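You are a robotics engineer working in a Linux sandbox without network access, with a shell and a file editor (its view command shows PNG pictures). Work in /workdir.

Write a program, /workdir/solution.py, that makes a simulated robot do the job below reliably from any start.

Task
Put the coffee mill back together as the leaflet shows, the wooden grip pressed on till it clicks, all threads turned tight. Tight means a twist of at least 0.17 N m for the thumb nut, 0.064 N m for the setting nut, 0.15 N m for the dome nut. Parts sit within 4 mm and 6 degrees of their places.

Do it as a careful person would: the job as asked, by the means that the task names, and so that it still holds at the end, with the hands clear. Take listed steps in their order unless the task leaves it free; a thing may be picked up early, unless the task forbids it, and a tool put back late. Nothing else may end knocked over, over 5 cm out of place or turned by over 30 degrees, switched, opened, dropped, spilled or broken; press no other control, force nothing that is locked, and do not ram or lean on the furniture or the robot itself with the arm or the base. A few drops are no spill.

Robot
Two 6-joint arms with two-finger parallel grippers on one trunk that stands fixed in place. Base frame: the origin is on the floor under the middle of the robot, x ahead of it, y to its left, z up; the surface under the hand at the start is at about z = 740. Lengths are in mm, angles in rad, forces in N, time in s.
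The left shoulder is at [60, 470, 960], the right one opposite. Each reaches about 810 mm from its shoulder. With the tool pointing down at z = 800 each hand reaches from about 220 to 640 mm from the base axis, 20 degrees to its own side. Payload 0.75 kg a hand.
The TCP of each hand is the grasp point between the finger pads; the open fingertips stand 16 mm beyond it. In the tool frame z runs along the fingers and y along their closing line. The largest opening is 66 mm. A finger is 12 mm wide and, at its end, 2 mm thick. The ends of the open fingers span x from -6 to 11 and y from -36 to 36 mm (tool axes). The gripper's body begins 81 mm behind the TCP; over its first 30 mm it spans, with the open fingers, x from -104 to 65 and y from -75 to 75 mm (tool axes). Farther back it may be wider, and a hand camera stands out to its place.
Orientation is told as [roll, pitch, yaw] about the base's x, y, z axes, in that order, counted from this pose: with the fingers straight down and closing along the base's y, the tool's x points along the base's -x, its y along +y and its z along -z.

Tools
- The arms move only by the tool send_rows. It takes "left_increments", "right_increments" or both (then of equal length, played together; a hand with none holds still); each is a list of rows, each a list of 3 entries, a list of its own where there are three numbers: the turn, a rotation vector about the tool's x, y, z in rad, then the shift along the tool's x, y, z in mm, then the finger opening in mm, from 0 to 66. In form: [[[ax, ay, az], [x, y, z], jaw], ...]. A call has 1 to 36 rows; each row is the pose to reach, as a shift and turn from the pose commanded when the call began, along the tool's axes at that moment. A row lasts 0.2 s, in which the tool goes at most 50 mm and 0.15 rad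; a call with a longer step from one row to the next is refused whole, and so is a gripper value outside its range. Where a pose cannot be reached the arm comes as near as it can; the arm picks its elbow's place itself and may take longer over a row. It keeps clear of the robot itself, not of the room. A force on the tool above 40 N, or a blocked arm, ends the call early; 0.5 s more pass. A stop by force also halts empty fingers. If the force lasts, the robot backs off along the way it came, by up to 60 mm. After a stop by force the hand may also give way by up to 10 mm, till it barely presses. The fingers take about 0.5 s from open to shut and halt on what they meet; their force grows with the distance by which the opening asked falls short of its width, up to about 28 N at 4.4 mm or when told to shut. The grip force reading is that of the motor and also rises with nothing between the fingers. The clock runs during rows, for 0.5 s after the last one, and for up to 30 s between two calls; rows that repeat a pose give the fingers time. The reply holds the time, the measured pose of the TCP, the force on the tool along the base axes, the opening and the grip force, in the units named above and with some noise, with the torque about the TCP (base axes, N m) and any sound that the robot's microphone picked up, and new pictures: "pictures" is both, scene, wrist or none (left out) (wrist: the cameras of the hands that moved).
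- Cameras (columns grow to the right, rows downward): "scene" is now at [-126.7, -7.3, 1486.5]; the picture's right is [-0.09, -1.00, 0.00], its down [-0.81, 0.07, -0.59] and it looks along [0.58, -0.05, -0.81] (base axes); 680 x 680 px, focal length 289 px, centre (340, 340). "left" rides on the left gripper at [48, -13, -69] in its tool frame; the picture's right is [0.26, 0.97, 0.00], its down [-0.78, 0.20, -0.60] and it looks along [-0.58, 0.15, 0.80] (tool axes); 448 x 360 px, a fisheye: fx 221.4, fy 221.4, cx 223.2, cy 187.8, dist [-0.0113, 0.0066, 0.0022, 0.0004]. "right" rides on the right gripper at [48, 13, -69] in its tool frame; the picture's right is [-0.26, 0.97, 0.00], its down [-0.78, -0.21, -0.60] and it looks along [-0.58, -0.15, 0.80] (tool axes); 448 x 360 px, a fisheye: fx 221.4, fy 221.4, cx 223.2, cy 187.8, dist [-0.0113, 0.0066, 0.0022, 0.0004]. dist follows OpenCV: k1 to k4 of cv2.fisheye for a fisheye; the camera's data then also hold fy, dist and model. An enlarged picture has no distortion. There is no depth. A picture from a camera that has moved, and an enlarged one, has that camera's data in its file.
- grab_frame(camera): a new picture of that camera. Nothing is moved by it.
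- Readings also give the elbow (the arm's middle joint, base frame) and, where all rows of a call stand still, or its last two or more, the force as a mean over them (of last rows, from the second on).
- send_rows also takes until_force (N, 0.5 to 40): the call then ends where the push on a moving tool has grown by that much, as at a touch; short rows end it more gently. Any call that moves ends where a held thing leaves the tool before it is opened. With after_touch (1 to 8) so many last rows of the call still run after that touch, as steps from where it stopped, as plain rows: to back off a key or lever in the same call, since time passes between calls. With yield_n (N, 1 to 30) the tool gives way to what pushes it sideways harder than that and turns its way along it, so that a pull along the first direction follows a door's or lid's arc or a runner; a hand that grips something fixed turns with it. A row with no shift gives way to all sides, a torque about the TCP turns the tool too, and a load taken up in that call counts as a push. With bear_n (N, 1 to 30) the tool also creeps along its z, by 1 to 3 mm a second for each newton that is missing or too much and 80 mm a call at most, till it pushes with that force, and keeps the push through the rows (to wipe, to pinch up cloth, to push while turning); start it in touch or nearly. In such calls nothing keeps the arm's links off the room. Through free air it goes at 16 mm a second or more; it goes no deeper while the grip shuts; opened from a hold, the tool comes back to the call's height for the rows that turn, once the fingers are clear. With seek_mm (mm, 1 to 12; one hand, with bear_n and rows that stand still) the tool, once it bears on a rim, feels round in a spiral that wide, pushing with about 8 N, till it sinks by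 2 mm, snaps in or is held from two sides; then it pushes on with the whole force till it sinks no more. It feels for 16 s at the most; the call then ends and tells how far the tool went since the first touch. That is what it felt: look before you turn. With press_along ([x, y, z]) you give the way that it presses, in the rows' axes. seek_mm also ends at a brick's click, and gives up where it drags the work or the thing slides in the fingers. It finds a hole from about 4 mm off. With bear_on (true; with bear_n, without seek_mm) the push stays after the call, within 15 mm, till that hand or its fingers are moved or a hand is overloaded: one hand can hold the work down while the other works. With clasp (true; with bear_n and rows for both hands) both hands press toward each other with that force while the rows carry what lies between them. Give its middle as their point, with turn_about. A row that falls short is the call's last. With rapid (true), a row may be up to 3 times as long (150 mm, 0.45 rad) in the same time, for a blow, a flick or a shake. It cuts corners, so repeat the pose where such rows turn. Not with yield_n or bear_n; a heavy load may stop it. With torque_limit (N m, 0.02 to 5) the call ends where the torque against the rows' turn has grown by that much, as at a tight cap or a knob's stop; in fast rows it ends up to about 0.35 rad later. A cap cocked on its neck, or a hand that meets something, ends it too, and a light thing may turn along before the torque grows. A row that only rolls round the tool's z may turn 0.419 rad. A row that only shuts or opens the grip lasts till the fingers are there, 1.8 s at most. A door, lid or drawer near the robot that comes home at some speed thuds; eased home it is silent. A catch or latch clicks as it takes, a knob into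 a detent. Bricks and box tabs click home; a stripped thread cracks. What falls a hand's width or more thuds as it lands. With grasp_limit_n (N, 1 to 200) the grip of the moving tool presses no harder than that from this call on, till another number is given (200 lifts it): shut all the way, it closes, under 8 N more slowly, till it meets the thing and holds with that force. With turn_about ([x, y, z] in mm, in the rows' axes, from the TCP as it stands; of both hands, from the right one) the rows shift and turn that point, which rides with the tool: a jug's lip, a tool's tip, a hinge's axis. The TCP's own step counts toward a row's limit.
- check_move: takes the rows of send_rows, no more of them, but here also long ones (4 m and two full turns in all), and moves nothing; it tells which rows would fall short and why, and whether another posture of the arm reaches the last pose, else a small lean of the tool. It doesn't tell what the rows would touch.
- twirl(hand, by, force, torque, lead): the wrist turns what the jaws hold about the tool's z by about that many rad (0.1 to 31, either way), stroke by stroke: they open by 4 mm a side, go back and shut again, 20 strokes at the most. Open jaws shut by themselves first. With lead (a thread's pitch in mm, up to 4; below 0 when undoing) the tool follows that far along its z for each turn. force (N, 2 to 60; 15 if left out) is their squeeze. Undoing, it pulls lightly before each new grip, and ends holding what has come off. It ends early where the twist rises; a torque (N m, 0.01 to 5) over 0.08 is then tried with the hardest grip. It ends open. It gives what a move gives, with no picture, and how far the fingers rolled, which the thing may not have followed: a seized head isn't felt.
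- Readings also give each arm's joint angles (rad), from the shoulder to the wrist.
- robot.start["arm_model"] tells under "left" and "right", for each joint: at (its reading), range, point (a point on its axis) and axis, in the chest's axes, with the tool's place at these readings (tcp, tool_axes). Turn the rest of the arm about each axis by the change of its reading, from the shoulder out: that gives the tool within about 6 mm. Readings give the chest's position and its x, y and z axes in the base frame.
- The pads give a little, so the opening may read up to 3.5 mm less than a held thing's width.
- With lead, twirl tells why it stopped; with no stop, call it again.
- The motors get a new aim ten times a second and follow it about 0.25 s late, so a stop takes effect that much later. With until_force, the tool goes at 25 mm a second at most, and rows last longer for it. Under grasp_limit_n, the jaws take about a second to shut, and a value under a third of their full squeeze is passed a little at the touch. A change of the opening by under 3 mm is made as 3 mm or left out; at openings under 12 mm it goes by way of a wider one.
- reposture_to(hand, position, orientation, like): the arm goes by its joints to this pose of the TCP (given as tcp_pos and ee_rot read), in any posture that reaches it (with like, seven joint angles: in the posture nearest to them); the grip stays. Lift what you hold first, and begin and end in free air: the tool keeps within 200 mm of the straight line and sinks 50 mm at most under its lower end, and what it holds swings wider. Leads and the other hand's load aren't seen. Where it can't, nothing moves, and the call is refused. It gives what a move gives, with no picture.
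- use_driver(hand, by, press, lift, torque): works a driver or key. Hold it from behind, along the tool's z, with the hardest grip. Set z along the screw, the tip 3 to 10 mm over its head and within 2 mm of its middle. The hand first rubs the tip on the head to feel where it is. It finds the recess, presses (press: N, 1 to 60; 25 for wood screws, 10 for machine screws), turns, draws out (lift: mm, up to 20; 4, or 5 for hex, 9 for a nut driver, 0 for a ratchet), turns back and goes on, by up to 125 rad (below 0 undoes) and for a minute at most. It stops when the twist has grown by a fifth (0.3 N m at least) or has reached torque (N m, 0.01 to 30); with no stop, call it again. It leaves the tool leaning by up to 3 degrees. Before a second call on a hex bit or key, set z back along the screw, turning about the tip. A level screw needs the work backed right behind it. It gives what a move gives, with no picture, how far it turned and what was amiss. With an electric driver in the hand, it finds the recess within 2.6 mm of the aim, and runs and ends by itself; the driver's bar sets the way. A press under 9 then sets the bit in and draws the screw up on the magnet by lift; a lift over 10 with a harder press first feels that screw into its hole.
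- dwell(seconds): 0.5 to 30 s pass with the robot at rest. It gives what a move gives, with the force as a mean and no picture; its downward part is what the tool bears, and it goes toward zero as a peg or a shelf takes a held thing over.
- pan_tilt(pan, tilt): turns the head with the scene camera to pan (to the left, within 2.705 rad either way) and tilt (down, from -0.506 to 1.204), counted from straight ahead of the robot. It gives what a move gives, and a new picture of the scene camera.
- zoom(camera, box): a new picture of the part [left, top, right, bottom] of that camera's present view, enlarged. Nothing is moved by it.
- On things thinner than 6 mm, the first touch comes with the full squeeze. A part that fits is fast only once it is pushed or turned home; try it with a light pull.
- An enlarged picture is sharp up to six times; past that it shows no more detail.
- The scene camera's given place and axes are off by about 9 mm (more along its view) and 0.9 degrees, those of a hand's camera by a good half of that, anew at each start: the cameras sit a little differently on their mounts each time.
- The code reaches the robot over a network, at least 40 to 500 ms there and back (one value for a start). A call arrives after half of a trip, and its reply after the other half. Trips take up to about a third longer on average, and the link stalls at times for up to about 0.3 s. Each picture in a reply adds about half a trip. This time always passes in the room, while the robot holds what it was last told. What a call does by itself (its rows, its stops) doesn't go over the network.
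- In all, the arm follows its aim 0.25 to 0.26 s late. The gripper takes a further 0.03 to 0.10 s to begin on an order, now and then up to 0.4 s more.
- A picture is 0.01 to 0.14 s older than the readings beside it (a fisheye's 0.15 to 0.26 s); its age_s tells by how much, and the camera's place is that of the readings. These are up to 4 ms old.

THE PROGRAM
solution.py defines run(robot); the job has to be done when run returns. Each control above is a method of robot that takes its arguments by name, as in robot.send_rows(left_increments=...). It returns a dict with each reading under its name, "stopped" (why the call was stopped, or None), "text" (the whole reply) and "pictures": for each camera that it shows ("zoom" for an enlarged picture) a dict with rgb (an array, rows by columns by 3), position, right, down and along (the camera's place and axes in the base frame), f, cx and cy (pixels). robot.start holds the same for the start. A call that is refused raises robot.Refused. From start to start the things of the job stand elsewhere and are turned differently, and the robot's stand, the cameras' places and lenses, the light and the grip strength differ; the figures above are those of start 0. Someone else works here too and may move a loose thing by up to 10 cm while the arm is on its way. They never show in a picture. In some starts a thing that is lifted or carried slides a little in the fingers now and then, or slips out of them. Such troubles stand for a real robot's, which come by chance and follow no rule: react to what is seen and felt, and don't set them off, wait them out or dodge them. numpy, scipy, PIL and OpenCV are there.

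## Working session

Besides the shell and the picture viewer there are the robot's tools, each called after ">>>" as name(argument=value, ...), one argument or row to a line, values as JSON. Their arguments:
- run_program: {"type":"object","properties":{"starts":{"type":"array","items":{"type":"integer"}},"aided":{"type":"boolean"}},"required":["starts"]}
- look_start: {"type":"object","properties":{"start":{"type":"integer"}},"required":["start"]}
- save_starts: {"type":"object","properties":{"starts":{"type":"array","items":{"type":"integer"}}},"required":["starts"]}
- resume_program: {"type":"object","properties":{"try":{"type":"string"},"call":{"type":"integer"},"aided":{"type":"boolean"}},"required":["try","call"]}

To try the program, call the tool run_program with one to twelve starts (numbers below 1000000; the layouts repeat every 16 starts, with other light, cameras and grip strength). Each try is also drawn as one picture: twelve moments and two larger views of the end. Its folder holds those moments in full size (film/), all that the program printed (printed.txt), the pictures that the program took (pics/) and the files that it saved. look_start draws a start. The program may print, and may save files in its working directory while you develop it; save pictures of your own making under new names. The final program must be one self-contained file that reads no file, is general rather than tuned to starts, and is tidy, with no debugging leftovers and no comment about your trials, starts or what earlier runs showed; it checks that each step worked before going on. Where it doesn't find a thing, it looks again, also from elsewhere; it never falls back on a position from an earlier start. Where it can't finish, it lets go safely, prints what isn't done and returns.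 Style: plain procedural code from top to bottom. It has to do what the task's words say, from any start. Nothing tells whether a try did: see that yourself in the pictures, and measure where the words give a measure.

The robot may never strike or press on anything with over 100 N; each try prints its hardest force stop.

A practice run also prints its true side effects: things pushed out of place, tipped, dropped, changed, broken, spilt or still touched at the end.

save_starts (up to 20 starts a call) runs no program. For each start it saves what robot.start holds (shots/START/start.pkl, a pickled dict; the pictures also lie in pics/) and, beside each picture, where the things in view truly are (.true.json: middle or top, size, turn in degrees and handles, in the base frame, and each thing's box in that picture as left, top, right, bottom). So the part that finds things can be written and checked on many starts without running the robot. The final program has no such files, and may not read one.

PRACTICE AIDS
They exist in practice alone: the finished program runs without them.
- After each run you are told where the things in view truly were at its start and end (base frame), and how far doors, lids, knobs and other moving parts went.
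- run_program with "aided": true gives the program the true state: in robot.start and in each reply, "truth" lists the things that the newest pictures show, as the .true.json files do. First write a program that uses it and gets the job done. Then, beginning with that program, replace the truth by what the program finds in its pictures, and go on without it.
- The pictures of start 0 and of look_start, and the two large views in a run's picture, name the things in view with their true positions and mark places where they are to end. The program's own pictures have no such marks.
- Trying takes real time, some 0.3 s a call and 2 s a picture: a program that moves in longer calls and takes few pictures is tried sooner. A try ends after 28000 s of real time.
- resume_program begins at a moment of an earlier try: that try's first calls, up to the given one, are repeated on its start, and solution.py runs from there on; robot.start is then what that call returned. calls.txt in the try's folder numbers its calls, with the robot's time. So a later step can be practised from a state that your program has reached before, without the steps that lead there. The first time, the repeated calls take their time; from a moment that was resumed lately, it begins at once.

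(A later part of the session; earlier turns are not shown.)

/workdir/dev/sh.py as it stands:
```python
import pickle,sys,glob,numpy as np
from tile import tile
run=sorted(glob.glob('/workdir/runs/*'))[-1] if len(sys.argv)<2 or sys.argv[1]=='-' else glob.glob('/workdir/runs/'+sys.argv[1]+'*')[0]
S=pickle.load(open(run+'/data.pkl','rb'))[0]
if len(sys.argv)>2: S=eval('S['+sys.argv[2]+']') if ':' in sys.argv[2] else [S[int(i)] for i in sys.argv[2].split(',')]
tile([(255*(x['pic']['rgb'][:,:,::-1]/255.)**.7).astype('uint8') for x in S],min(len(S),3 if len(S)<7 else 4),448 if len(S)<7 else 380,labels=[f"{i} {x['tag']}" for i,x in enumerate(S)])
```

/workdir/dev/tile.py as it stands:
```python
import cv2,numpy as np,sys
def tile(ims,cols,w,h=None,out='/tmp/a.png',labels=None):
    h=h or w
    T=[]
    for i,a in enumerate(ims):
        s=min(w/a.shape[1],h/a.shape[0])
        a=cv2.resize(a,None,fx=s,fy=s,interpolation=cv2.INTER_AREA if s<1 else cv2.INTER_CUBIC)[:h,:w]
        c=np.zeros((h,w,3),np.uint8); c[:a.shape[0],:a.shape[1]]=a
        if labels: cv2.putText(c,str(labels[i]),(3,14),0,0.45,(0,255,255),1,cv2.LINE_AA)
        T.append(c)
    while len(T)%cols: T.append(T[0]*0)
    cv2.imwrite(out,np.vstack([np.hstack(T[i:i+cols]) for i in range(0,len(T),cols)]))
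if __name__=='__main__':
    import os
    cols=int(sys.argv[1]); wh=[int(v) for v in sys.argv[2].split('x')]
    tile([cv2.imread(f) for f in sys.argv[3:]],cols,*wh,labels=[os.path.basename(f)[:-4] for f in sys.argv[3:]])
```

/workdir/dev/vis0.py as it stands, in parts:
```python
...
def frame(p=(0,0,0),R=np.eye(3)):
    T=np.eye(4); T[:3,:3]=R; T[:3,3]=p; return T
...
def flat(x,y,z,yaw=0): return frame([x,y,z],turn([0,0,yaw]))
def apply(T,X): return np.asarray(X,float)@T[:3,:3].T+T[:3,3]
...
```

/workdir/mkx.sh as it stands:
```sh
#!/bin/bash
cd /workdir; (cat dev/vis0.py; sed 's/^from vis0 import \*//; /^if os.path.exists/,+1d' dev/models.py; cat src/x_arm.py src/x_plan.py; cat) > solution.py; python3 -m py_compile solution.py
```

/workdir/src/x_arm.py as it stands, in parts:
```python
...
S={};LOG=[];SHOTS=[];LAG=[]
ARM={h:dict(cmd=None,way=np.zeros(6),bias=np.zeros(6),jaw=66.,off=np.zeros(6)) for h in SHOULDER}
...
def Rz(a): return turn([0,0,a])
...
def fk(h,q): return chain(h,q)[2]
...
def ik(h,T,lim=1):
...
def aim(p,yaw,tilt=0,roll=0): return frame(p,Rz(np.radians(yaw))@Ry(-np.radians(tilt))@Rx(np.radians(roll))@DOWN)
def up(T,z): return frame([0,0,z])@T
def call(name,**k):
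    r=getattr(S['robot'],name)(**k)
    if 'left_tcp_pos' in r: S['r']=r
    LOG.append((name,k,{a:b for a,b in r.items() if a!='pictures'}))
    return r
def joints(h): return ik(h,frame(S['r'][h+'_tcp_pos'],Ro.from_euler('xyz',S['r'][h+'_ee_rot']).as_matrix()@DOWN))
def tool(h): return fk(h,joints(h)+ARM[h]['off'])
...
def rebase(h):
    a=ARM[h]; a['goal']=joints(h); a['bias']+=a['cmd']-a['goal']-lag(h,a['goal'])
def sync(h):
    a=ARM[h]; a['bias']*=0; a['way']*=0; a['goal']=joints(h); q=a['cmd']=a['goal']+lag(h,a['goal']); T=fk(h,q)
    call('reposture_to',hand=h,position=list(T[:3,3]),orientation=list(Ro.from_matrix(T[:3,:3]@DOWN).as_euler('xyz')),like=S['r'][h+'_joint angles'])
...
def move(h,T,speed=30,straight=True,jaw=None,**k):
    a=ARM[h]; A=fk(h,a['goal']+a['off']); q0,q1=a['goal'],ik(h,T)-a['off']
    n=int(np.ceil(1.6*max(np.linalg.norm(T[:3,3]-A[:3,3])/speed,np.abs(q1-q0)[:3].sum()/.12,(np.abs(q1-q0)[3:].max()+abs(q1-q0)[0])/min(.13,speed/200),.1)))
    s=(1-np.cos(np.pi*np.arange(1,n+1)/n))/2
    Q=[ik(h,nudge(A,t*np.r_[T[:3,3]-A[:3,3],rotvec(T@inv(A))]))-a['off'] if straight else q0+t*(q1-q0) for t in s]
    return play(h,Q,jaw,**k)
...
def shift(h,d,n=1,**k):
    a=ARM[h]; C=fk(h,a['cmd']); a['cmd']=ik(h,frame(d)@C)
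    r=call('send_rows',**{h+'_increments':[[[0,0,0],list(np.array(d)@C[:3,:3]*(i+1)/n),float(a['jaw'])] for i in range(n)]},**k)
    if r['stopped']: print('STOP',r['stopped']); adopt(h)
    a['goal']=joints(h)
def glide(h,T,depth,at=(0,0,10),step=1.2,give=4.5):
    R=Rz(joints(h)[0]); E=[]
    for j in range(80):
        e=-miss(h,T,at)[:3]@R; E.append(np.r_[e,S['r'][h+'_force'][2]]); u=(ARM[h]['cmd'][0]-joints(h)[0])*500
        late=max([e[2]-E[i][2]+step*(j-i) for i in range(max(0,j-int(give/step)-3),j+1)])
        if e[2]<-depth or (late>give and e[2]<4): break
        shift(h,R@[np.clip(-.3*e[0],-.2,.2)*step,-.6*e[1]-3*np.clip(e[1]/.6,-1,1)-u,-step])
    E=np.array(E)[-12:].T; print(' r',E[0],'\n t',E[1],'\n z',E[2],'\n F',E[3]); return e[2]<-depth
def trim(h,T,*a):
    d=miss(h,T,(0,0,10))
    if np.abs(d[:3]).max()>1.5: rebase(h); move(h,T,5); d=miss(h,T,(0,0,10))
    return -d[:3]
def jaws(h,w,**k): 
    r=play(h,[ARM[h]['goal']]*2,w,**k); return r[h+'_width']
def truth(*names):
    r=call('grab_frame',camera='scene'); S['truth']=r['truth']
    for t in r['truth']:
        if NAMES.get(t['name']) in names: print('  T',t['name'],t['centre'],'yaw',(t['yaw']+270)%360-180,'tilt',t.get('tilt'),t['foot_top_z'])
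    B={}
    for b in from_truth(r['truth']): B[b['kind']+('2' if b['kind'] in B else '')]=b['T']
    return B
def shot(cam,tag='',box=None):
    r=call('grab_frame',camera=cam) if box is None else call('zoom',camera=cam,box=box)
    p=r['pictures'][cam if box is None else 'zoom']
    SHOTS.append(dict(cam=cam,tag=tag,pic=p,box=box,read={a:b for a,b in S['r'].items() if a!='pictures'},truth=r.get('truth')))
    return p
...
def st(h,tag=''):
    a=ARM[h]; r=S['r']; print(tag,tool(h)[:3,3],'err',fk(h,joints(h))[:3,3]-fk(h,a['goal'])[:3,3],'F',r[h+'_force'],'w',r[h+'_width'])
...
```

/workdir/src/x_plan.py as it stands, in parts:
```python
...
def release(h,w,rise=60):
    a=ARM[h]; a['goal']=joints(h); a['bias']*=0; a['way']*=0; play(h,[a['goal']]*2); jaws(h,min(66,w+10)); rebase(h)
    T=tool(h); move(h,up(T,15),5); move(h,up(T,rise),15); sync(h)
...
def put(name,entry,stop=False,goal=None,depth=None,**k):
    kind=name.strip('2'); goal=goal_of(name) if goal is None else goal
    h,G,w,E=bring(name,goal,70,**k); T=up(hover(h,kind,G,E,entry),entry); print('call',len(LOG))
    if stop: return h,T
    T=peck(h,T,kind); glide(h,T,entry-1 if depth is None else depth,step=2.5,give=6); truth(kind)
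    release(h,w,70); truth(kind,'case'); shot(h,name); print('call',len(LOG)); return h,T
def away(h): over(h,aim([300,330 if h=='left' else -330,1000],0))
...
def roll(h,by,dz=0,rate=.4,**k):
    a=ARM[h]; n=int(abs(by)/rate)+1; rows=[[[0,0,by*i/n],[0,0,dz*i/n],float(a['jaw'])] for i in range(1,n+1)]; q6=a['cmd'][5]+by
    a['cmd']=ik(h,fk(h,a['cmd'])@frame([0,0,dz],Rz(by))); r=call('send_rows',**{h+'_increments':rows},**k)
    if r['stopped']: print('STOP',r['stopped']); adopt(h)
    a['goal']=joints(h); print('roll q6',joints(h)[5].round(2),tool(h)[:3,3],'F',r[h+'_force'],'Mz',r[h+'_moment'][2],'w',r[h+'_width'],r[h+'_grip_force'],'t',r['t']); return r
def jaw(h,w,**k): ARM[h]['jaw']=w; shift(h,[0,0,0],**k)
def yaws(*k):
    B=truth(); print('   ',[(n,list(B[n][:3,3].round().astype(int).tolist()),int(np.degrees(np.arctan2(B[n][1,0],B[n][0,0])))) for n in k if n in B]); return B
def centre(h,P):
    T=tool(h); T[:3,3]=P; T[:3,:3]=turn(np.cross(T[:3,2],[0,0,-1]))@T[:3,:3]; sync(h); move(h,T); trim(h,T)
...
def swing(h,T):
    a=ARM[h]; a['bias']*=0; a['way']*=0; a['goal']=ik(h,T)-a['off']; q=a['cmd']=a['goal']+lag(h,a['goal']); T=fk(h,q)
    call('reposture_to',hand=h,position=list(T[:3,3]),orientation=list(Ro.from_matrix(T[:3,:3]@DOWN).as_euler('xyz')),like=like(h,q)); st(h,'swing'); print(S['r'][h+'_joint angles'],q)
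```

>>> resume_program(
  try="035_start9",
  call=717,
  aided=true,
)

```text
start 9: the program ran to its end; ended at 1202 s after 120 calls; force stops 0; side effects: mill dome is still touched; picture: runs/037_start9/film.png
truly, at the start (base frame, mm): mill case middle [648.0, -47.0, 812.0], turned -96.0 degrees; grounds tray middle [482.0, 36.0, 757.0], turned -108.0 degrees; top board middle [643.0, 123.0, 754.0], turned -80.0 degrees; burr ring middle [573.0, -170.0, 752.0], turned -111.0 degrees; burr spindle middle [566.0, -247.0, 797.0], turned -126.0 degrees; red hopper middle [679.0, -197.0, 756.0], turned -91.0 degrees; iron bridge middle [411.0, -118.0, 753.0], turned -78.0 degrees; white spacer middle [441.0, 122.0, 746.0], turned -88.0 degrees; mill crank middle [358.0, -128.0, 761.0], turned -78.0 degrees; brass collar middle [517.0, -272.0, 744.0], turned -97.0 degrees; thumb nut middle [371.0, 39.0, 746.0], turned -59.0 degrees; thumb nut middle [438.0, 173.0, 746.0], turned -93.0 degrees; setting nut middle [540.0, 234.0, 745.0], turned -55.0 degrees; dome nut middle [446.0, -229.0, 749.0], turned -98.0 degrees; wooden grip middle [543.0, -333.0, 759.0], turned -68.0 degrees; red wound bobbin middle [390.0, -810.0, 746.0], turned -90.0 degrees
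truly, at the end (base frame, mm): mill case middle [271.0, 18.0, 812.0], turned -35.0 degrees; grounds tray middle [353.0, 118.0, 757.0], turned -141.0 degrees; top board middle [271.0, 18.0, 829.0], turned 146.0 degrees; burr ring middle [271.0, 20.0, 825.0], turned -25.0 degrees; burr spindle middle [271.0, 21.0, 867.0], turned -110.0 degrees; red hopper middle [271.0, 18.0, 849.0], turned -20.0 degrees; iron bridge middle [271.0, 19.0, 868.0], turned 145.0 degrees; mill crank middle [241.0, -3.0, 905.0], turned -142.0 degrees; thumb nut middle [372.0, 36.0, 746.0], turned -24.0 degrees; thumb nut middle [313.0, -10.0, 877.0], turned 147.0 degrees; setting nut middle [271.0, 21.0, 889.0], turned -94.0 degrees; dome nut middle [271.0, 21.0, 925.0], turned 123.0 degrees; bridge rest middle [385.0, -123.0, 745.0], turned -78.0 degrees; blue xylophone bar middle [445.0, 440.0, 745.0], turned -92.0 degrees; red xylophone bar middle [501.0, 440.0, 745.0], turned -87.0 degrees; pink xylophone bar middle [557.0, 440.0, 745.0], turned -93.0 degrees
.48 [272.8  15.3 923.3] F [2.8, 4.4, 1.2] Mz -0.03 w 33.1 0.0 t 1119.0
roll q6 2.51 [273.4  15.9 931.6] F [-1.0, -3.9, 8.6] Mz 0.07 w 23.6 32.7 t 1127.6
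    [('dome', [272, 17, 917], 67), ('spindle', [271, 17, 810], 21), ('setting', [271, 17, 884], 37), ('crank', [272, 16, 890], -10), ('case', [271, 14, 740], 57)]
roll q6 -2.49 [272.9  17.1 922.3] F [0.4, 0.9, 1.4] Mz -0.04 w 33.4 0.0 t 1132.0
roll q6 2.51 [273.   16.4 929.9] F [-0.6, -1.9, 9.5] Mz 0.08 w 23.6 33.2 t 1139.6
    [('dome', [271, 17, 916], 136), ('spindle', [271, 17, 810], 18), ('setting', [271, 17, 884], 34), ('crank', [272, 17, 892], -13), ('case', [271, 14, 740], 57)]
roll q6 -2.48 [272.3  15.5 920.8] F [-0.4, -0.5, 0.1] Mz -0.05 w 33.4 0.0 t 1144.1
roll q6 2.51 [273.   16.1 928.4] F [0.3, 0.3, 8.8] Mz 0.11 w 22.0 32.8 t 1151.6
    [('dome', [271, 18, 915], -147), ('spindle', [271, 18, 810], -25), ('setting', [271, 18, 884], -8), ('crank', [271, 18, 894], -56), ('case', [271, 15, 740], 57)]
roll q6 -2.48 [272.   14.9 919.5] F [-0.7, -1.6, -1.1] Mz -0.06 w 33.1 0.0 t 1155.8
roll q6 2.51 [272.5  18.4 926.3] F [-2.1, -5.6, 5.1] Mz 0.09 w 22.0 32.4 t 1164.5
    [('dome', [271, 18, 915], -57), ('spindle', [271, 18, 810], 68), ('setting', [271, 18, 884], 85), ('crank', [272, 18, 893], 37), ('case', [271, 15, 740], 57)]
roll q6 -2.48 [272.4  18.4 918.1] F [-1.1, -1.4, 0.6] Mz -0.03 w 33.1 0.0 t 1168.9
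roll q6 2.52 [272.1  20.6 927. ] F [2.4, 3.3, 8.3] Mz 0.1 w 22.0 33.4 t 1176.3
    [('dome', [271, 19, 915], 33), ('spindle', [271, 19, 810], 159), ('setting', [271, 19, 884], 175), ('crank', [271, 20, 893], 127), ('case', [271, 17, 740], 56)]
roll q6 -2.49 [271.3  19.2 919.5] F [1.3, 1.6, 1.5] Mz -0.05 w 33.1 0.1 t 1180.5
roll q6 2.5 [273.3  17.6 927.5] F [0.4, -3.5, 7.2] Mz 0.14 w 22.0 32.9 t 1188.0
    [('dome', [272, 20, 915], 123), ('spindle', [271, 20, 810], -111), ('setting', [271, 20, 883], -94), ('crank', [271, 19, 894], -142), ('case', [271, 17, 740], 56)]
roll q6 -2.48 [273.   18.9 919.6] F [0.4, -1.4, 0.9] Mz -0.04 w 33.1 0.1 t 1192.4
roll q6 2.51 [272.   22.4 927.8] F [0.2, -0.8, 7.0] Mz 0.08 w 22.0 32.8 t 1201.1
    [('dome', [271, 21, 916], -147), ('spindle', [271, 21, 810], -20), ('setting', [271, 21, 884], -4), ('crank', [272, 21, 894], -52), ('case', [271, 18, 740], 55)]
  T mill crank [241.0, -3.0, 905.0] yaw -52.0 tilt 0 [894.0, 916.0]
  T brass collar [272.0, 21.0, 912.0] yaw -21.0 tilt 0 [907.0, 916.0]
  T dome nut [271.0, 21.0, 925.0] yaw -147.0 tilt 0 [915.0, 935.0]
call 120
```

```bash
cd /workdir && grep -v "q6 -2" runs/037_start9/printed.txt | cut -c1-220
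```

```text
    [('dome', [270, 15, 925], 42), ('spindle', [271, 14, 810], 37), ('case', [271, 13, 740], 57), ('crank', [271, 13, 888], 11)]
 r [0.5 1.1 1.9 2.3 2.4 2.5 2.7 2.4 2.3 2.3] 
 t [ 1.3 -0.  -0.7 -0.8 -0.7 -0.7 -0.7 -0.7 -0.7 -0.7] 
 z [ 0.   0.4  0.2 -0.9 -1.9 -1.9 -1.9 -1.9 -1.9 -1.8] 
 F [-1.1  0.2 -0.4  0.2  3.   3.8  5.   4.9  6.6  7.7]
    [('dome', [272, 16, 923], 42), ('spindle', [271, 14, 810], 37)]
    ['t: 1065.5', 'stops so far: 1']
roll q6 2.51 [273.2  16.5 934.8] F [0.4, 0.4, 10.6] Mz 0.03 w 22.0 32.7 t 1077.6
    [('dome', [272, 16, 921], 122), ('spindle', [271, 16, 810], 37), ('setting', [271, 16, 883], 52), ('crank', [271, 16, 888], 4), ('case', [271, 14, 740], 57)]
roll q6 2.51 [271.6  15.8 933.7] F [0.1, -2.0, 4.2] Mz 0.06 w 22.4 33.0 t 1089.5
    [('dome', [270, 14, 920], -151), ('spindle', [270, 16, 810], 28), ('setting', [270, 15, 883], 45), ('crank', [270, 14, 886], -3), ('case', [271, 14, 740], 57)]
roll q6 2.5 [272.9  16.1 934.4] F [-2.2, -7.1, 8.9] Mz 0.05 w 23.9 32.7 t 1102.6
    [('dome', [271, 17, 919], -79), ('spindle', [271, 17, 810], 28), ('setting', [271, 17, 883], 44), ('crank', [271, 16, 888], -4), ('case', [271, 14, 740], 57)]
roll q6 2.5 [272.9  15.  930.4] F [-0.8, -2.4, 6.0] Mz 0.07 w 22.0 33.0 t 1114.5
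    [('dome', [271, 17, 918], -11), ('spindle', [271, 17, 810], 25), ('setting', [271, 17, 884], 41), ('crank', [271, 16, 887], -6), ('case', [271, 14, 740], 57)]
roll q6 2.51 [273.4  15.9 931.6] F [-1.0, -3.9, 8.6] Mz 0.07 w 23.6 32.7 t 1127.6
    [('dome', [272, 17, 917], 67), ('spindle', [271, 17, 810], 21), ('setting', [271, 17, 884], 37), ('crank', [272, 16, 890], -10), ('case', [271, 14, 740], 57)]
roll q6 2.51 [273.   16.4 929.9] F [-0.6, -1.9, 9.5] Mz 0.08 w 23.6 33.2 t 1139.6
    [('dome', [271, 17, 916], 136), ('spindle', [271, 17, 810], 18), ('setting', [271, 17, 884], 34), ('crank', [272, 17, 892], -13), ('case', [271, 14, 740], 57)]
roll q6 2.51 [273.   16.1 928.4] F [0.3, 0.3, 8.8] Mz 0.11 w 22.0 32.8 t 1151.6
    [('dome', [271, 18, 915], -147), ('spindle', [271, 18, 810], -25), ('setting', [271, 18, 884], -8), ('crank', [271, 18, 894], -56), ('case', [271, 15, 740], 57)]
roll q6 2.51 [272.5  18.4 926.3] F [-2.1, -5.6, 5.1] Mz 0.09 w 22.0 32.4 t 1164.5
    [('dome', [271, 18, 915], -57), ('spindle', [271, 18, 810], 68), ('setting', [271, 18, 884], 85), ('crank', [272, 18, 893], 37), ('case', [271, 15, 740], 57)]
roll q6 2.52 [272.1  20.6 927. ] F [2.4, 3.3, 8.3] Mz 0.1 w 22.0 33.4 t 1176.3
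    [('dome', [271, 19, 915], 33), ('spindle', [271, 19, 810], 159), ('setting', [271, 19, 884], 175), ('crank', [271, 20, 893], 127), ('case', [271, 17, 740], 56)]
roll q6 2.5 [273.3  17.6 927.5] F [0.4, -3.5, 7.2] Mz 0.14 w 22.0 32.9 t 1188.0
    [('dome', [272, 20, 915], 123), ('spindle', [271, 20, 810], -111), ('setting', [271, 20, 883], -94), ('crank', [271, 19, 894], -142), ('case', [271, 17, 740], 56)]
roll q6 2.51 [272.   22.4 927.8] F [0.2, -0.8, 7.0] Mz 0.08 w 22.0 32.8 t 1201.1
    [('dome', [271, 21, 916], -147), ('spindle', [271, 21, 810], -20), ('setting', [271, 21, 884], -4), ('crank', [272, 21, 894], -52), ('case', [271, 18, 740], 55)]
  T mill crank [241.0, -3.0, 905.0] yaw -52.0 tilt 0 [894.0, 916.0]
  T brass collar [272.0, 21.0, 912.0] yaw -21.0 tilt 0 [907.0, 916.0]
  T dome nut [271.0, 21.0, 925.0] yaw -147.0 tilt 0 [915.0, 935.0]
call 120
```

```bash
cd /workdir
./mkx.sh <<'E'
def main():
    h='right'; g='left'; ARM[h]['jaw']=0; jaw(h,33); roll(h,-2.5-joints(h)[5]); B=truth(); centre(h,B['dome'][:3,3]+[0,0,14]); jaw(h,0); roll(h,2.23)
    B=yaws('dome','spindle','setting','crank','case'); P=apply(B['crank'],[0,-80,3])
    T=aim(P,-90,65)@frame([-4,0,-4]); jaws(g,40); swing(g,up(T@frame([0,0,-80]),40)); move(g,T@frame([0,0,-40])); rebase(g); move(g,T,8); print(trim(g,T),jaws(g,0)); shot(g,'held'); print('call',len(LOG))
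    yaws('dome','spindle','setting','crank','case')
    for i in range(10): r=roll(h,.06,rate=.04); yaws('dome','spindle','setting','crank','collar')
    shift(h,[0,0,-24],2)
    for i in range(8): r=roll(h,.06,rate=.04); yaws('dome','spindle','setting','crank','collar')
E
```

```text
(no output)
```

>>> resume_program(
  try="037_start9",
  call=837,
  aided=true,
)

```text
start 9: the program ran to its end; ended at 1257 s after 57 calls; force stops 0; side effects: mill crank is still touched; mill dome is still touched; picture: runs/038_start9/film.png
truly, at the start (base frame, mm): mill case middle [648.0, -47.0, 812.0], turned -96.0 degrees; grounds tray middle [482.0, 36.0, 757.0], turned -108.0 degrees; top board middle [643.0, 123.0, 754.0], turned -80.0 degrees; burr ring middle [573.0, -170.0, 752.0], turned -111.0 degrees; burr spindle middle [566.0, -247.0, 797.0], turned -126.0 degrees; red hopper middle [679.0, -197.0, 756.0], turned -91.0 degrees; iron bridge middle [411.0, -118.0, 753.0], turned -78.0 degrees; white spacer middle [441.0, 122.0, 746.0], turned -88.0 degrees; mill crank middle [358.0, -128.0, 761.0], turned -78.0 degrees; brass collar middle [517.0, -272.0, 744.0], turned -97.0 degrees; thumb nut middle [371.0, 39.0, 746.0], turned -59.0 degrees; thumb nut middle [438.0, 173.0, 746.0], turned -93.0 degrees; setting nut middle [540.0, 234.0, 745.0], turned -55.0 degrees; dome nut middle [446.0, -229.0, 749.0], turned -98.0 degrees; wooden grip middle [543.0, -333.0, 759.0], turned -68.0 degrees; red wound bobbin middle [390.0, -810.0, 746.0], turned -90.0 degrees
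truly, at the end (base frame, mm): mill case middle [270.0, 20.0, 812.0], turned -35.0 degrees; grounds tray middle [353.0, 118.0, 757.0], turned -141.0 degrees; top board middle [270.0, 20.0, 829.0], turned 145.0 degrees; burr ring middle [270.0, 22.0, 825.0], turned -25.0 degrees; burr spindle middle [270.0, 23.0, 867.0], turned 122.0 degrees; red hopper middle [270.0, 20.0, 849.0], turned -20.0 degrees; iron bridge middle [270.0, 21.0, 868.0], turned 145.0 degrees; white spacer middle [269.0, 22.0, 877.0], turned 137.0 degrees; mill crank middle [269.0, 61.0, 905.0], turned 91.0 degrees; brass collar middle [270.0, 22.0, 911.0], turned 120.0 degrees; thumb nut middle [372.0, 36.0, 746.0], turned -24.0 degrees; thumb nut middle [311.0, -8.0, 877.0], turned 147.0 degrees; setting nut middle [270.0, 23.0, 888.0], turned 138.0 degrees; dome nut middle [270.0, 23.0, 925.0], turned -46.0 degrees; wooden grip middle [543.0, -333.0, 759.0], turned -68.0 degrees; bridge rest middle [385.0, -123.0, 745.0], turned -78.0 degrees
, 2.2] Mz 0.24 w 22.0 33.1 t 1244.5
    [('dome', [269, 21, 915], 72), ('spindle', [270, 22, 810], -147), ('setting', [270, 22, 883], -131), ('crank', [269, 21, 893], -178), ('collar', [269, 21, 907], -148)]
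roll q6 0.33 [270.1  20.  930.5] F [1.4, 3.2, 3.6] Mz 0.24 w 22.0 33.1 t 1245.7
    [('dome', [269, 21, 915], 69), ('spindle', [270, 22, 810], -147), ('setting', [270, 22, 883], -131), ('crank', [269, 21, 893], -178), ('collar', [269, 21, 907], -148)]
roll q6 0.4 [270.5  20.6 929.9] F [-3.9, -7.3, 15.4] Mz 0.26 w 22.0 32.9 t 1248.0
    [('dome', [270, 22, 915], 67), ('spindle', [270, 22, 810], -147), ('setting', [270, 22, 883], -131), ('crank', [269, 22, 893], -178), ('collar', [270, 21, 907], -148)]
roll q6 0.46 [270.8  20.6 929.8] F [-4.9, -10.4, 14.7] Mz 0.26 w 22.0 33.2 t 1249.2
    [('dome', [270, 22, 915], 64), ('spindle', [270, 22, 810], -147), ('setting', [270, 22, 883], -131), ('crank', [269, 22, 893], -178), ('collar', [270, 21, 907], -148)]
roll q6 0.52 [270.9  20.8 929.7] F [-1.4, -5.3, 18.0] Mz 0.24 w 22.0 33.4 t 1250.4
    [('dome', [270, 22, 915], 61), ('spindle', [270, 22, 810], -147), ('setting', [270, 22, 883], -131), ('crank', [270, 22, 893], -178), ('collar', [270, 21, 907], -148)]
roll q6 0.58 [270.9  21.  929.6] F [-2.7, -6.7, 18.0] Mz 0.26 w 22.0 33.2 t 1251.6
    [('dome', [270, 22, 915], 57), ('spindle', [270, 23, 810], -147), ('setting', [270, 22, 883], -131), ('crank', [270, 22, 893], -178), ('collar', [270, 22, 907], -149)]
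roll q6 0.64 [271.1  21.2 929.5] F [-4.4, -8.4, 14.9] Mz 0.28 w 22.4 33.2 t 1252.9
    [('dome', [270, 23, 915], 54), ('spindle', [270, 23, 810], -148), ('setting', [270, 23, 883], -131), ('crank', [270, 22, 893], -178), ('collar', [270, 22, 907], -149)]
roll q6 0.69 [271.   21.2 929.4] F [-1.3, -1.9, 17.0] Mz 0.29 w 22.4 33.2 t 1254.0
    [('dome', [270, 23, 915], 51), ('spindle', [270, 23, 810], -148), ('setting', [270, 23, 883], -131), ('crank', [270, 22, 893], -178), ('collar', [270, 22, 907], -149)]
roll q6 0.76 [271.   21.3 929.5] F [-3.7, -7.3, 13.6] Mz 0.34 w 22.4 33.5 t 1255.2
    [('dome', [270, 23, 915], 47), ('spindle', [270, 23, 810], -148), ('setting', [270, 23, 883], -131), ('crank', [270, 22, 893], -179), ('collar', [270, 22, 907], -149)]
roll q6 0.81 [270.9  21.3 929.4] F [-2.5, -7.4, 13.4] Mz 0.31 w 22.4 33.2 t 1256.4
    [('dome', [270, 23, 915], 44), ('spindle', [270, 23, 810], -148), ('setting', [270, 23, 883], -131), ('crank', [270, 22, 893], -179), ('collar', [270, 22, 907], -149)]
```

```bash
cd /workdir && head -n 24 runs/038_start9/printed.txt | cut -c1-220
```

```text
roll q6 -2.49 [272.4  22.  928.4] F [-1.5, -3.5, -1.6] Mz -0.07 w 33.1 0.1 t 1207.7
roll q6 -0.26 [272.5  19.2 930.5] F [1.9, 2.0, 0.3] Mz 0.05 w 23.6 32.8 t 1213.9
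    [('dome', [271, 20, 915], 86), ('spindle', [271, 21, 810], -147), ('setting', [271, 20, 883], -131), ('crank', [271, 20, 894], -178), ('case', [271, 18, 740], 55)]
swing [267.7 172.3 980.6] err [-0.8 -2.2  4.5] F [0.7, 0.5, 3.0] w 40.3
[0.51, -0.147, 0.0, 2.457, 1.545, 0.904, -2.152] [-0.5  0.   2.3 -1.6  0.9  2.2]
[-1.2 -0.7 -1. ] 13.3
call 19
    [('dome', [271, 20, 916], 87), ('spindle', [271, 20, 810], -144), ('setting', [271, 20, 883], -127), ('crank', [270, 20, 894], -176), ('case', [271, 18, 740], 55)]
roll q6 -0.2 [271.6  19.1 930.8] F [-0.2, -1.6, -0.7] Mz 0.06 w 23.6 33.3 t 1234.8
    [('dome', [270, 20, 916], 86), ('spindle', [270, 21, 810], -145), ('setting', [270, 20, 883], -129), ('crank', [271, 20, 894], -176), ('collar', [270, 19, 908], -146)]
roll q6 -0.14 [271.4  18.6 930.8] F [0.2, -3.4, -0.4] Mz 0.09 w 22.8 32.8 t 1236.0
    [('dome', [270, 20, 916], 86), ('spindle', [270, 21, 810], -145), ('setting', [270, 20, 884], -129), ('crank', [271, 20, 894], -176), ('collar', [270, 19, 908], -146)]
roll q6 -0.08 [270.6  18.1 930.7] F [-3.4, -7.9, -0.6] Mz 0.05 w 22.4 33.0 t 1237.1
    [('dome', [270, 20, 916], 86), ('spindle', [270, 21, 810], -145), ('setting', [270, 20, 884], -129), ('crank', [271, 20, 894], -176), ('collar', [270, 19, 908], -146)]
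roll q6 -0.02 [270.4  18.4 930.8] F [-3.3, -4.9, 0.7] Mz 0.15 w 22.0 32.7 t 1238.3
    [('dome', [270, 20, 916], 85), ('spindle', [270, 21, 810], -146), ('setting', [270, 21, 884], -129), ('crank', [270, 20, 894], -177), ('collar', [270, 20, 908], -146)]
roll q6 0.03 [270.5  19.1 930.8] F [0.2, 0.0, 1.4] Mz 0.16 w 22.0 33.0 t 1239.5
    [('dome', [270, 21, 916], 84), ('spindle', [270, 21, 810], -146), ('setting', [270, 21, 884], -130), ('crank', [269, 21, 894], -178), ('collar', [270, 20, 908], -147)]
roll q6 0.1 [270.2  19.2 930.9] F [-3.6, -7.5, 0.0] Mz 0.24 w 22.0 33.2 t 1240.7
    [('dome', [270, 21, 916], 81), ('spindle', [270, 21, 810], -146), ('setting', [270, 21, 884], -130), ('crank', [269, 21, 894], -178), ('collar', [269, 20, 908], -147)]
roll q6 0.16 [270.4  19.6 930.5] F [-1.1, -2.7, 0.5] Mz 0.13 w 22.0 33.0 t 1242.0
    [('dome', [270, 21, 915], 78), ('spindle', [270, 22, 810], -147), ('setting', [270, 21, 883], -131), ('crank', [269, 21, 894], -178), ('collar', [269, 20, 908], -148)]
roll q6 0.21 [270.2  19.7 930.7] F [-3.6, -7.8, -0.4] Mz 0.21 w 22.0 33.0 t 1243.2
    [('dome', [269, 21, 916], 76), ('spindle', [270, 22, 810], -147), ('setting', [270, 21, 884], -131), ('crank', [269, 21, 894], -178), ('collar', [269, 20, 908], -148)]
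```

```bash
cd /workdir
cat >> src/x_plan.py <<'E'
def news():
    L=[l for l in S['r']['text'].split('\n') if not l.startswith(('left','right','chest','head','t:','stops so'))]
    if L: print('   NEWS',L)
def rel(*k):
    B=truth(); return [int(np.degrees(np.arctan2(B[n][1,0],B[n][0,0]))) for n in k if n in B]
def wind(h,by,rate=.1):
    a=ARM[h]; n=int(abs(by)/rate)+1; rows=[[[0,0,by*i/n],[0,0,0],float(a['jaw'])] for i in range(1,n+1)]
    a['cmd']=ik(h,fk(h,a['cmd'])@frame(R=Rz(by))); r=call('send_rows',**{h+'_increments':rows}); news(); a['goal']=joints(h); return r[h+'_moment'][2],r[h+'_width']
E
./mkx.sh <<'E'
def main():
    h='right'; g='left'; ARM[h]['jaw']=ARM[g]['jaw']=0
    for i in range(22): print(wind(h,.15),rel('dome','spindle','setting','crank','collar','case'))
    for i in range(8): print(wind(h,-.15),rel('dome','spindle','setting','crank','collar','case'))
    release(h,24,70); away(h); jaws(g,30); sync(g); move(g,up(tool(g)@frame([0,0,-60]),30)); swing(g,aim([300,330,1000],0)); print('call',len(LOG))
    B=truth('crank'); h,T=put('grip',17,stop=True,goal=B['crank']@flat(0,-80,5.3)); shot(h,'hov')
    move(h,up(T,9),4,relax=False); glide(h,T,20,give=8); truth('grip','crank'); print('call',len(LOG))
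    for i in range(8): shift(h,[0,0,-5],2); st(h); news(); truth('grip','crank')
    release(h,28,70); truth('grip','crank','case','spindle'); shot(h,'end')
E
```

```text
(no output)
```

>>> resume_program(
  try="038_start9",
  call=894,
  aided=true,
)

```text
start 9: the program crashed; ended at 1294 s after 63 calls; force stops 0; side effects: mill crank is still touched; picture: runs/039_start9/film.png
truly, at the start (base frame, mm): mill case middle [648.0, -47.0, 812.0], turned -96.0 degrees; grounds tray middle [482.0, 36.0, 757.0], turned -108.0 degrees; top board middle [643.0, 123.0, 754.0], turned -80.0 degrees; burr ring middle [573.0, -170.0, 752.0], turned -111.0 degrees; burr spindle middle [566.0, -247.0, 797.0], turned -126.0 degrees; red hopper middle [679.0, -197.0, 756.0], turned -91.0 degrees; iron bridge middle [411.0, -118.0, 753.0], turned -78.0 degrees; white spacer middle [441.0, 122.0, 746.0], turned -88.0 degrees; mill crank middle [358.0, -128.0, 761.0], turned -78.0 degrees; brass collar middle [517.0, -272.0, 744.0], turned -97.0 degrees; thumb nut middle [371.0, 39.0, 746.0], turned -59.0 degrees; thumb nut middle [438.0, 173.0, 746.0], turned -93.0 degrees; setting nut middle [540.0, 234.0, 745.0], turned -55.0 degrees; dome nut middle [446.0, -229.0, 749.0], turned -98.0 degrees; wooden grip middle [543.0, -333.0, 759.0], turned -68.0 degrees; red wound bobbin middle [390.0, -810.0, 746.0], turned -90.0 degrees
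truly, at the end (base frame, mm): mill case middle [267.0, 20.0, 812.0], turned -34.0 degrees; grounds tray middle [353.0, 118.0, 757.0], turned -141.0 degrees; top board middle [267.0, 20.0, 829.0], turned 146.0 degrees; burr ring middle [266.0, 22.0, 825.0], turned -25.0 degrees; burr spindle middle [265.0, 20.0, 867.0], turned 118.0 degrees; red hopper middle [266.0, 20.0, 850.0], turned -20.0 degrees; iron bridge middle [266.0, 20.0, 869.0], turned 146.0 degrees; mill crank middle [264.0, 56.0, 908.0], turned 89.0 degrees; thumb nut middle [372.0, 36.0, 746.0], turned -24.0 degrees; thumb nut middle [308.0, -8.0, 877.0], turned 148.0 degrees; setting nut middle [264.0, 18.0, 889.0], turned 134.0 degrees; dome nut middle [263.0, 16.0, 925.0], turned -112.0 degrees; wooden grip middle [543.0, -333.0, 759.0], turned -68.0 degrees; bridge rest middle [385.0, -123.0, 745.0], turned -78.0 degrees; board rest middle [643.0, 122.0, 745.0], turned -80.0 degrees; blue xylophone bar middle [445.0, 440.0, 745.0], turned -92.0 degrees
(0.35, 22.4) [36, -149, -133, 180, 55]
(0.36, 22.4) [26, -149, -134, 179, 55]
(0.43, 22.4) [19, -149, -134, 179, 55]
(0.46, 22.4) [11, -151, -134, 179, 55]
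(0.43, 22.4) [3, -151, -135, 179, 55]
(0.49, 22.4) [-3, -151, -135, 179, 55]
(0.39, 23.2) [-3, -152, -135, 179, 55]
(0.2, 22.0) [-3, -151, -135, 179, 55]
(0.27, 19.4) [-3, -151, -135, 179, 55]
(0.55, 18.2) [-6, -152, -135, 179, 55]
(0.59, 18.2) [-14, -153, -136, 178, 55]
(0.66, 18.2) [-22, -153, -136, 178, 55]
(0.14, 12.5) [-22, -153, -136, 178, 55]
(0.21, 10.6) [-23, -153, -136, 178, 56]
   NEWS ['stopped in row 2 (right hand): the held thing left the tool; the commanded pose is now the measured one']
(0.01, 0.0) [-22, -152, -136, 179, 56]
(0.01, 0.0) [-22, -152, -136, 179, 56]
(-0.02, 0.0) [-22, -152, -136, 179, 56]
(0.05, 0.0) [-22, -152, -136, 179, 56]
(0.06, 0.0) [-22, -152, -136, 179, 56]
(0.07, 0.0) [-22, -152, -136, 179, 56]
(0.01, 0.0) [-22, -152, -136, 179, 56]
(-0.07, 0.0) [-22, -152, -136, 179, 56]
(-0.05, 0.0) [-22, -152, -136, 179, 56]
(-0.1, 0.0) [-22, -152, -136, 179, 56]
(-0.07, 0.0) [-22, -152, -136, 179, 56]
(-0.07, 0.0) [-22, -152, -136, 179, 56]
(-0.04, 0.0) [-22, -152, -136, 179, 56]
(-0.06, 0.0) [-22, -152, -136, 179, 56]
(-0.04, 0.0) [-22, -152, -136, 179, 56]
(-0.01, 0.0) [-22, -152, -136, 179, 56]
Traceback (most recent call last):
  File "solution.py", line 288, in run
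    try: main()
         ~~~~^^
  File "solution.py", line 439, in main
    release(h,24,70); away(h); jaws(g,30); sync(g); move(g,up(tool(g)@frame([0,0,-60]),30)); swing(g,aim([300,330,1000],0)); print('call',len(LOG))
    ~~~~~~~^^^^^^^^^
  File "solution.py", line 371, in release
    a=ARM[h]; a['goal']=joints(h); a['bias']*=0; a['way']*=0; play(h,[a['goal']]*2); jaws(h,min(66,w+10)); rebase(h)
                                                              ~~~~^^^^^^^^^^^^^^^^^
  File "solution.py", line 231, in play
    r=call('send_rows',**{h+'_increments':rows},**k)
  File "solution.py", line 208, in call
    r=getattr(S['robot'],name)(**k)
Refused: row 1 steps farther than a row can; nothing moved
```

```bash
cd /workdir && head -n 56 runs/039_start9/printed.txt | cut -c1-220
```

```text
(0.35, 22.4) [36, -149, -133, 180, 55]
(0.36, 22.4) [26, -149, -134, 179, 55]
(0.43, 22.4) [19, -149, -134, 179, 55]
(0.46, 22.4) [11, -151, -134, 179, 55]
(0.43, 22.4) [3, -151, -135, 179, 55]
(0.49, 22.4) [-3, -151, -135, 179, 55]
(0.39, 23.2) [-3, -152, -135, 179, 55]
(0.2, 22.0) [-3, -151, -135, 179, 55]
(0.27, 19.4) [-3, -151, -135, 179, 55]
(0.55, 18.2) [-6, -152, -135, 179, 55]
(0.59, 18.2) [-14, -153, -136, 178, 55]
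(0.66, 18.2) [-22, -153, -136, 178, 55]
(0.14, 12.5) [-22, -153, -136, 178, 55]
(0.21, 10.6) [-23, -153, -136, 178, 56]
   NEWS ['stopped in row 2 (right hand): the held thing left the tool; the commanded pose is now the measured one']
(0.01, 0.0) [-22, -152, -136, 179, 56]
(0.01, 0.0) [-22, -152, -136, 179, 56]
(-0.02, 0.0) [-22, -152, -136, 179, 56]
(0.05, 0.0) [-22, -152, -136, 179, 56]
(0.06, 0.0) [-22, -152, -136, 179, 56]
(0.07, 0.0) [-22, -152, -136, 179, 56]
(0.01, 0.0) [-22, -152, -136, 179, 56]
(-0.07, 0.0) [-22, -152, -136, 179, 56]
(-0.05, 0.0) [-22, -152, -136, 179, 56]
(-0.1, 0.0) [-22, -152, -136, 179, 56]
(-0.07, 0.0) [-22, -152, -136, 179, 56]
(-0.07, 0.0) [-22, -152, -136, 179, 56]
(-0.04, 0.0) [-22, -152, -136, 179, 56]
(-0.06, 0.0) [-22, -152, -136, 179, 56]
(-0.04, 0.0) [-22, -152, -136, 179, 56]
(-0.01, 0.0) [-22, -152, -136, 179, 56]
Traceback (most recent call last):
  File "solution.py", line 288, in run
    try: main()
         ~~~~^^
  File "solution.py", line 439, in main
    release(h,24,70); away(h); jaws(g,30); sync(g); move(g,up(tool(g)@frame([0,0,-60]),30)); swing(g,aim([300,330,1000],0)); print('call',len(LOG))
    ~~~~~~~^^^^^^^^^
  File "solution.py", line 371, in release
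    a=ARM[h]; a['goal']=joints(h); a['bias']*=0; a['way']*=0; play(h,[a['goal']]*2); jaws(h,min(66,w+10)); rebase(h)
                                                              ~~~~^^^^^^^^^^^^^^^^^
  File "solution.py", line 231, in play
    r=call('send_rows',**{h+'_increments':rows},**k)
  File "solution.py", line 208, in call
    r=getattr(S['robot'],name)(**k)
Refused: row 1 steps farther than a row can; nothing moved
```

```bash
cd /workdir
./mkx.sh <<'E'
def main():
    h='right'; g='left'; ARM[h]['jaw']=ARM[g]['jaw']=0
    release(h,24,70); away(h); jaws(g,30); sync(g); move(g,up(tool(g)@frame([0,0,-60]),30)); swing(g,aim([300,330,1000],0)); print('call',len(LOG))
    B=truth('crank'); h,T=put('grip',17,stop=True,goal=B['crank']@flat(0,-80,5.3)); shot(h,'hov')
    move(h,up(T,9),4,relax=False); glide(h,T,20,give=8); truth('grip','crank'); print('call',len(LOG))
    for i in range(8):
        shift(h,[0,0,-5],2); st(h); news(); truth('grip','crank')
    release(h,28,70); truth('grip','crank','case','spindle'); shot(h,'end')
E
```

```text
(no output)
```

>>> resume_program(
  try="038_start9",
  call=894,
  aided=true,
)

```text
start 9: the program ran to its end; ended at 1356 s after 79 calls; force stops 0; side effects: none; picture: runs/040_start9/film.png
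truly, at the start (base frame, mm): mill case middle [648.0, -47.0, 812.0], turned -96.0 degrees; grounds tray middle [482.0, 36.0, 757.0], turned -108.0 degrees; top board middle [643.0, 123.0, 754.0], turned -80.0 degrees; burr ring middle [573.0, -170.0, 752.0], turned -111.0 degrees; burr spindle middle [566.0, -247.0, 797.0], turned -126.0 degrees; red hopper middle [679.0, -197.0, 756.0], turned -91.0 degrees; iron bridge middle [411.0, -118.0, 753.0], turned -78.0 degrees; white spacer middle [441.0, 122.0, 746.0], turned -88.0 degrees; mill crank middle [358.0, -128.0, 761.0], turned -78.0 degrees; brass collar middle [517.0, -272.0, 744.0], turned -97.0 degrees; thumb nut middle [371.0, 39.0, 746.0], turned -59.0 degrees; thumb nut middle [438.0, 173.0, 746.0], turned -93.0 degrees; setting nut middle [540.0, 234.0, 745.0], turned -55.0 degrees; dome nut middle [446.0, -229.0, 749.0], turned -98.0 degrees; wooden grip middle [543.0, -333.0, 759.0], turned -68.0 degrees; red wound bobbin middle [390.0, -810.0, 746.0], turned -90.0 degrees
truly, at the end (base frame, mm): mill case middle [271.0, 21.0, 812.0], turned -35.0 degrees; grounds tray middle [353.0, 118.0, 757.0], turned -141.0 degrees; top board middle [270.0, 20.0, 829.0], turned 146.0 degrees; burr ring middle [270.0, 19.0, 825.0], turned -26.0 degrees; burr spindle middle [270.0, 23.0, 867.0], turned 120.0 degrees; red hopper middle [270.0, 20.0, 850.0], turned -18.0 degrees; iron bridge middle [270.0, 22.0, 869.0], turned 146.0 degrees; white spacer middle [270.0, 23.0, 878.0], turned 137.0 degrees; mill crank middle [270.0, 64.0, 902.0], turned 89.0 degrees; brass collar middle [269.0, 26.0, 912.0], turned 118.0 degrees; thumb nut middle [372.0, 36.0, 746.0], turned -24.0 degrees; thumb nut middle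 [312.0, -8.0, 877.0], turned 147.0 degrees; setting nut middle [270.0, 24.0, 889.0], turned 136.0 degrees; dome nut middle [269.0, 27.0, 926.0], turned -48.0 degrees; wooden grip middle [270.0, 106.0, 913.0], turned -28.0 degrees; blue xylophone bar middle [445.0, 440.0, 745.0], turned -92.0 degrees
aw -179.0 tilt 0 [893.0, 916.0]
== grip right 52 az37/t24 az76/t24
at [ 0.4  0.  -0.4] w 26.2
  T wooden grip [269.0, 103.0, 972.0] yaw 61.0 tilt 1 [952.0, 991.0]
held off [ 1.5 -0.5  0. ]
call 29
 r [ 0.1 -0.   0.4  0.6 -0.1 -0.4 -0.1  0.   0.1 -0.   0.3  0.5] 
 t [-0.1 -0.1 -0.1  0.1 -0.2  0.   0.  -0.2 -0.  -0.1 -0.3 -0.3] 
 z [-10.6 -10.9 -11.1 -11.2 -15.1 -16.2 -16.7 -17.6 -18.7 -19.  -20.  -20.3] 
 F [1.7 1.1 1.3 1.4 1.3 1.5 2.4 2.4 1.8 1.7 2.2 2.8]
  T mill crank [269.0, 62.0, 904.0] yaw -179.0 tilt 0 [893.0, 916.0]
  T wooden grip [268.0, 103.0, 920.0] yaw 61.0 tilt 0 [901.0, 939.0]
call 56
 [270.4 101.4 928.7] err [0. 0. 0.] F [1.0, 1.0, 4.0] w 26.2
  T mill crank [269.0, 63.0, 903.0] yaw -179.0 tilt 2 [890.0, 916.0]
  T wooden grip [269.0, 104.0, 917.0] yaw 61.0 tilt 1 [898.0, 936.0]
 [270.8 102.4 925.8] err [0. 0. 0.] F [1.2, 3.2, 5.6] w 26.2
  T mill crank [270.0, 65.0, 902.0] yaw -180.0 tilt 5 [887.0, 917.0]
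  T wooden grip [269.0, 105.0, 914.0] yaw 61.0 tilt 1 [895.0, 933.0]
 [271.1 102.9 924.1] err [0. 0. 0.] F [0.6, 2.4, 9.1] w 26.2
  T mill crank [270.0, 65.0, 901.0] yaw -180.0 tilt 5 [886.0, 917.0]
  T wooden grip [270.0, 106.0, 912.0] yaw 61.0 tilt 0 [893.0, 931.0]
 [271.1 104.5 922.6] err [0. 0. 0.] F [2.3, 5.7, 10.8] w 26.2
   NEWS ['heard: snap']
  T mill crank [270.0, 65.0, 901.0] yaw -180.0 tilt 6 [885.0, 917.0]
  T wooden grip [270.0, 107.0, 911.0] yaw 61.0 tilt 5 [891.0, 932.0]
 [271.5 105.2 922.1] err [0. 0. 0.] F [1.0, 1.8, 12.4] w 26.2
  T mill crank [270.0, 65.0, 901.0] yaw -180.0 tilt 6 [885.0, 917.0]
  T wooden grip [270.0, 107.0, 911.0] yaw 61.0 tilt 6 [890.0, 932.0]
 [272.2 106.  921.1] err [0. 0. 0.] F [1.2, 1.6, 15.7] w 26.2
  T mill crank [270.0, 66.0, 900.0] yaw -180.0 tilt 7 [884.0, 917.0]
  T wooden grip [271.0, 108.0, 910.0] yaw 61.0 tilt 7 [889.0, 931.0]
 [272.8 106.8 920.3] err [0. 0. 0.] F [0.6, -0.5, 15.1] w 26.2
  T mill crank [270.0, 67.0, 900.0] yaw 179.0 tilt 8 [883.0, 917.0]
  T wooden grip [271.0, 109.0, 909.0] yaw 61.0 tilt 8 [888.0, 930.0]
 [273.7 107.7 919.6] err [0. 0. 0.] F [0.1, 0.2, 18.3] w 26.2
  T mill crank [271.0, 68.0, 900.0] yaw 179.0 tilt 8 [882.0, 918.0]
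  T wooden grip [272.0, 110.0, 908.0] yaw 61.0 tilt 8 [887.0, 930.0]
  T mill case [271.0, 21.0, 812.0] yaw 55.0 tilt 0 [740.0, 884.0]
  T burr spindle [270.0, 23.0, 867.0] yaw -150.0 tilt 5 [809.0, 925.0]
  T mill crank [270.0, 64.0, 902.0] yaw 179.0 tilt 5 [887.0, 917.0]
  T wooden grip [270.0, 106.0, 913.0] yaw 62.0 tilt 5 [892.0, 933.0]
```

```bash
cd /workdir && head -n 22 runs/040_start9/printed.txt | cut -c1-220; python3 dev/sh.py 040
```

```text
swing [298.5 329.2 996.2] err [-1.6 -0.8 -3.8] F [-0.5, 0.1, -1.9] w 29.6
[0.532, -0.241, 0.0, 2.053, 0.002, 1.333, 0.562] [-0.5 -0.1  1.8  0.   1.3 -0.6]
call 14
  T mill crank [269.0, 61.0, 905.0] yaw -179.0 tilt 0 [893.0, 916.0]
== grip right 52 az37/t24 az76/t24
at [ 0.4  0.  -0.4] w 26.2
  T wooden grip [269.0, 103.0, 972.0] yaw 61.0 tilt 1 [952.0, 991.0]
held off [ 1.5 -0.5  0. ]
call 29
 r [ 0.1 -0.   0.4  0.6 -0.1 -0.4 -0.1  0.   0.1 -0.   0.3  0.5] 
 t [-0.1 -0.1 -0.1  0.1 -0.2  0.   0.  -0.2 -0.  -0.1 -0.3 -0.3] 
 z [-10.6 -10.9 -11.1 -11.2 -15.1 -16.2 -16.7 -17.6 -18.7 -19.  -20.  -20.3] 
 F [1.7 1.1 1.3 1.4 1.3 1.5 2.4 2.4 1.8 1.7 2.2 2.8]
  T mill crank [269.0, 62.0, 904.0] yaw -179.0 tilt 0 [893.0, 916.0]
  T wooden grip [268.0, 103.0, 920.0] yaw 61.0 tilt 0 [901.0, 939.0]
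call 56
 [270.4 101.4 928.7] err [0. 0. 0.] F [1.0, 1.0, 4.0] w 26.2
  T mill crank [269.0, 63.0, 903.0] yaw -179.0 tilt 2 [890.0, 916.0]
  T wooden grip [269.0, 104.0, 917.0] yaw 61.0 tilt 1 [898.0, 936.0]
 [270.8 102.4 925.8] err [0. 0. 0.] F [1.2, 3.2, 5.6] w 26.2
  T mill crank [270.0, 65.0, 902.0] yaw -180.0 tilt 5 [887.0, 917.0]
  T wooden grip [269.0, 105.0, 914.0] yaw 61.0 tilt 1 [895.0, 933.0]
```

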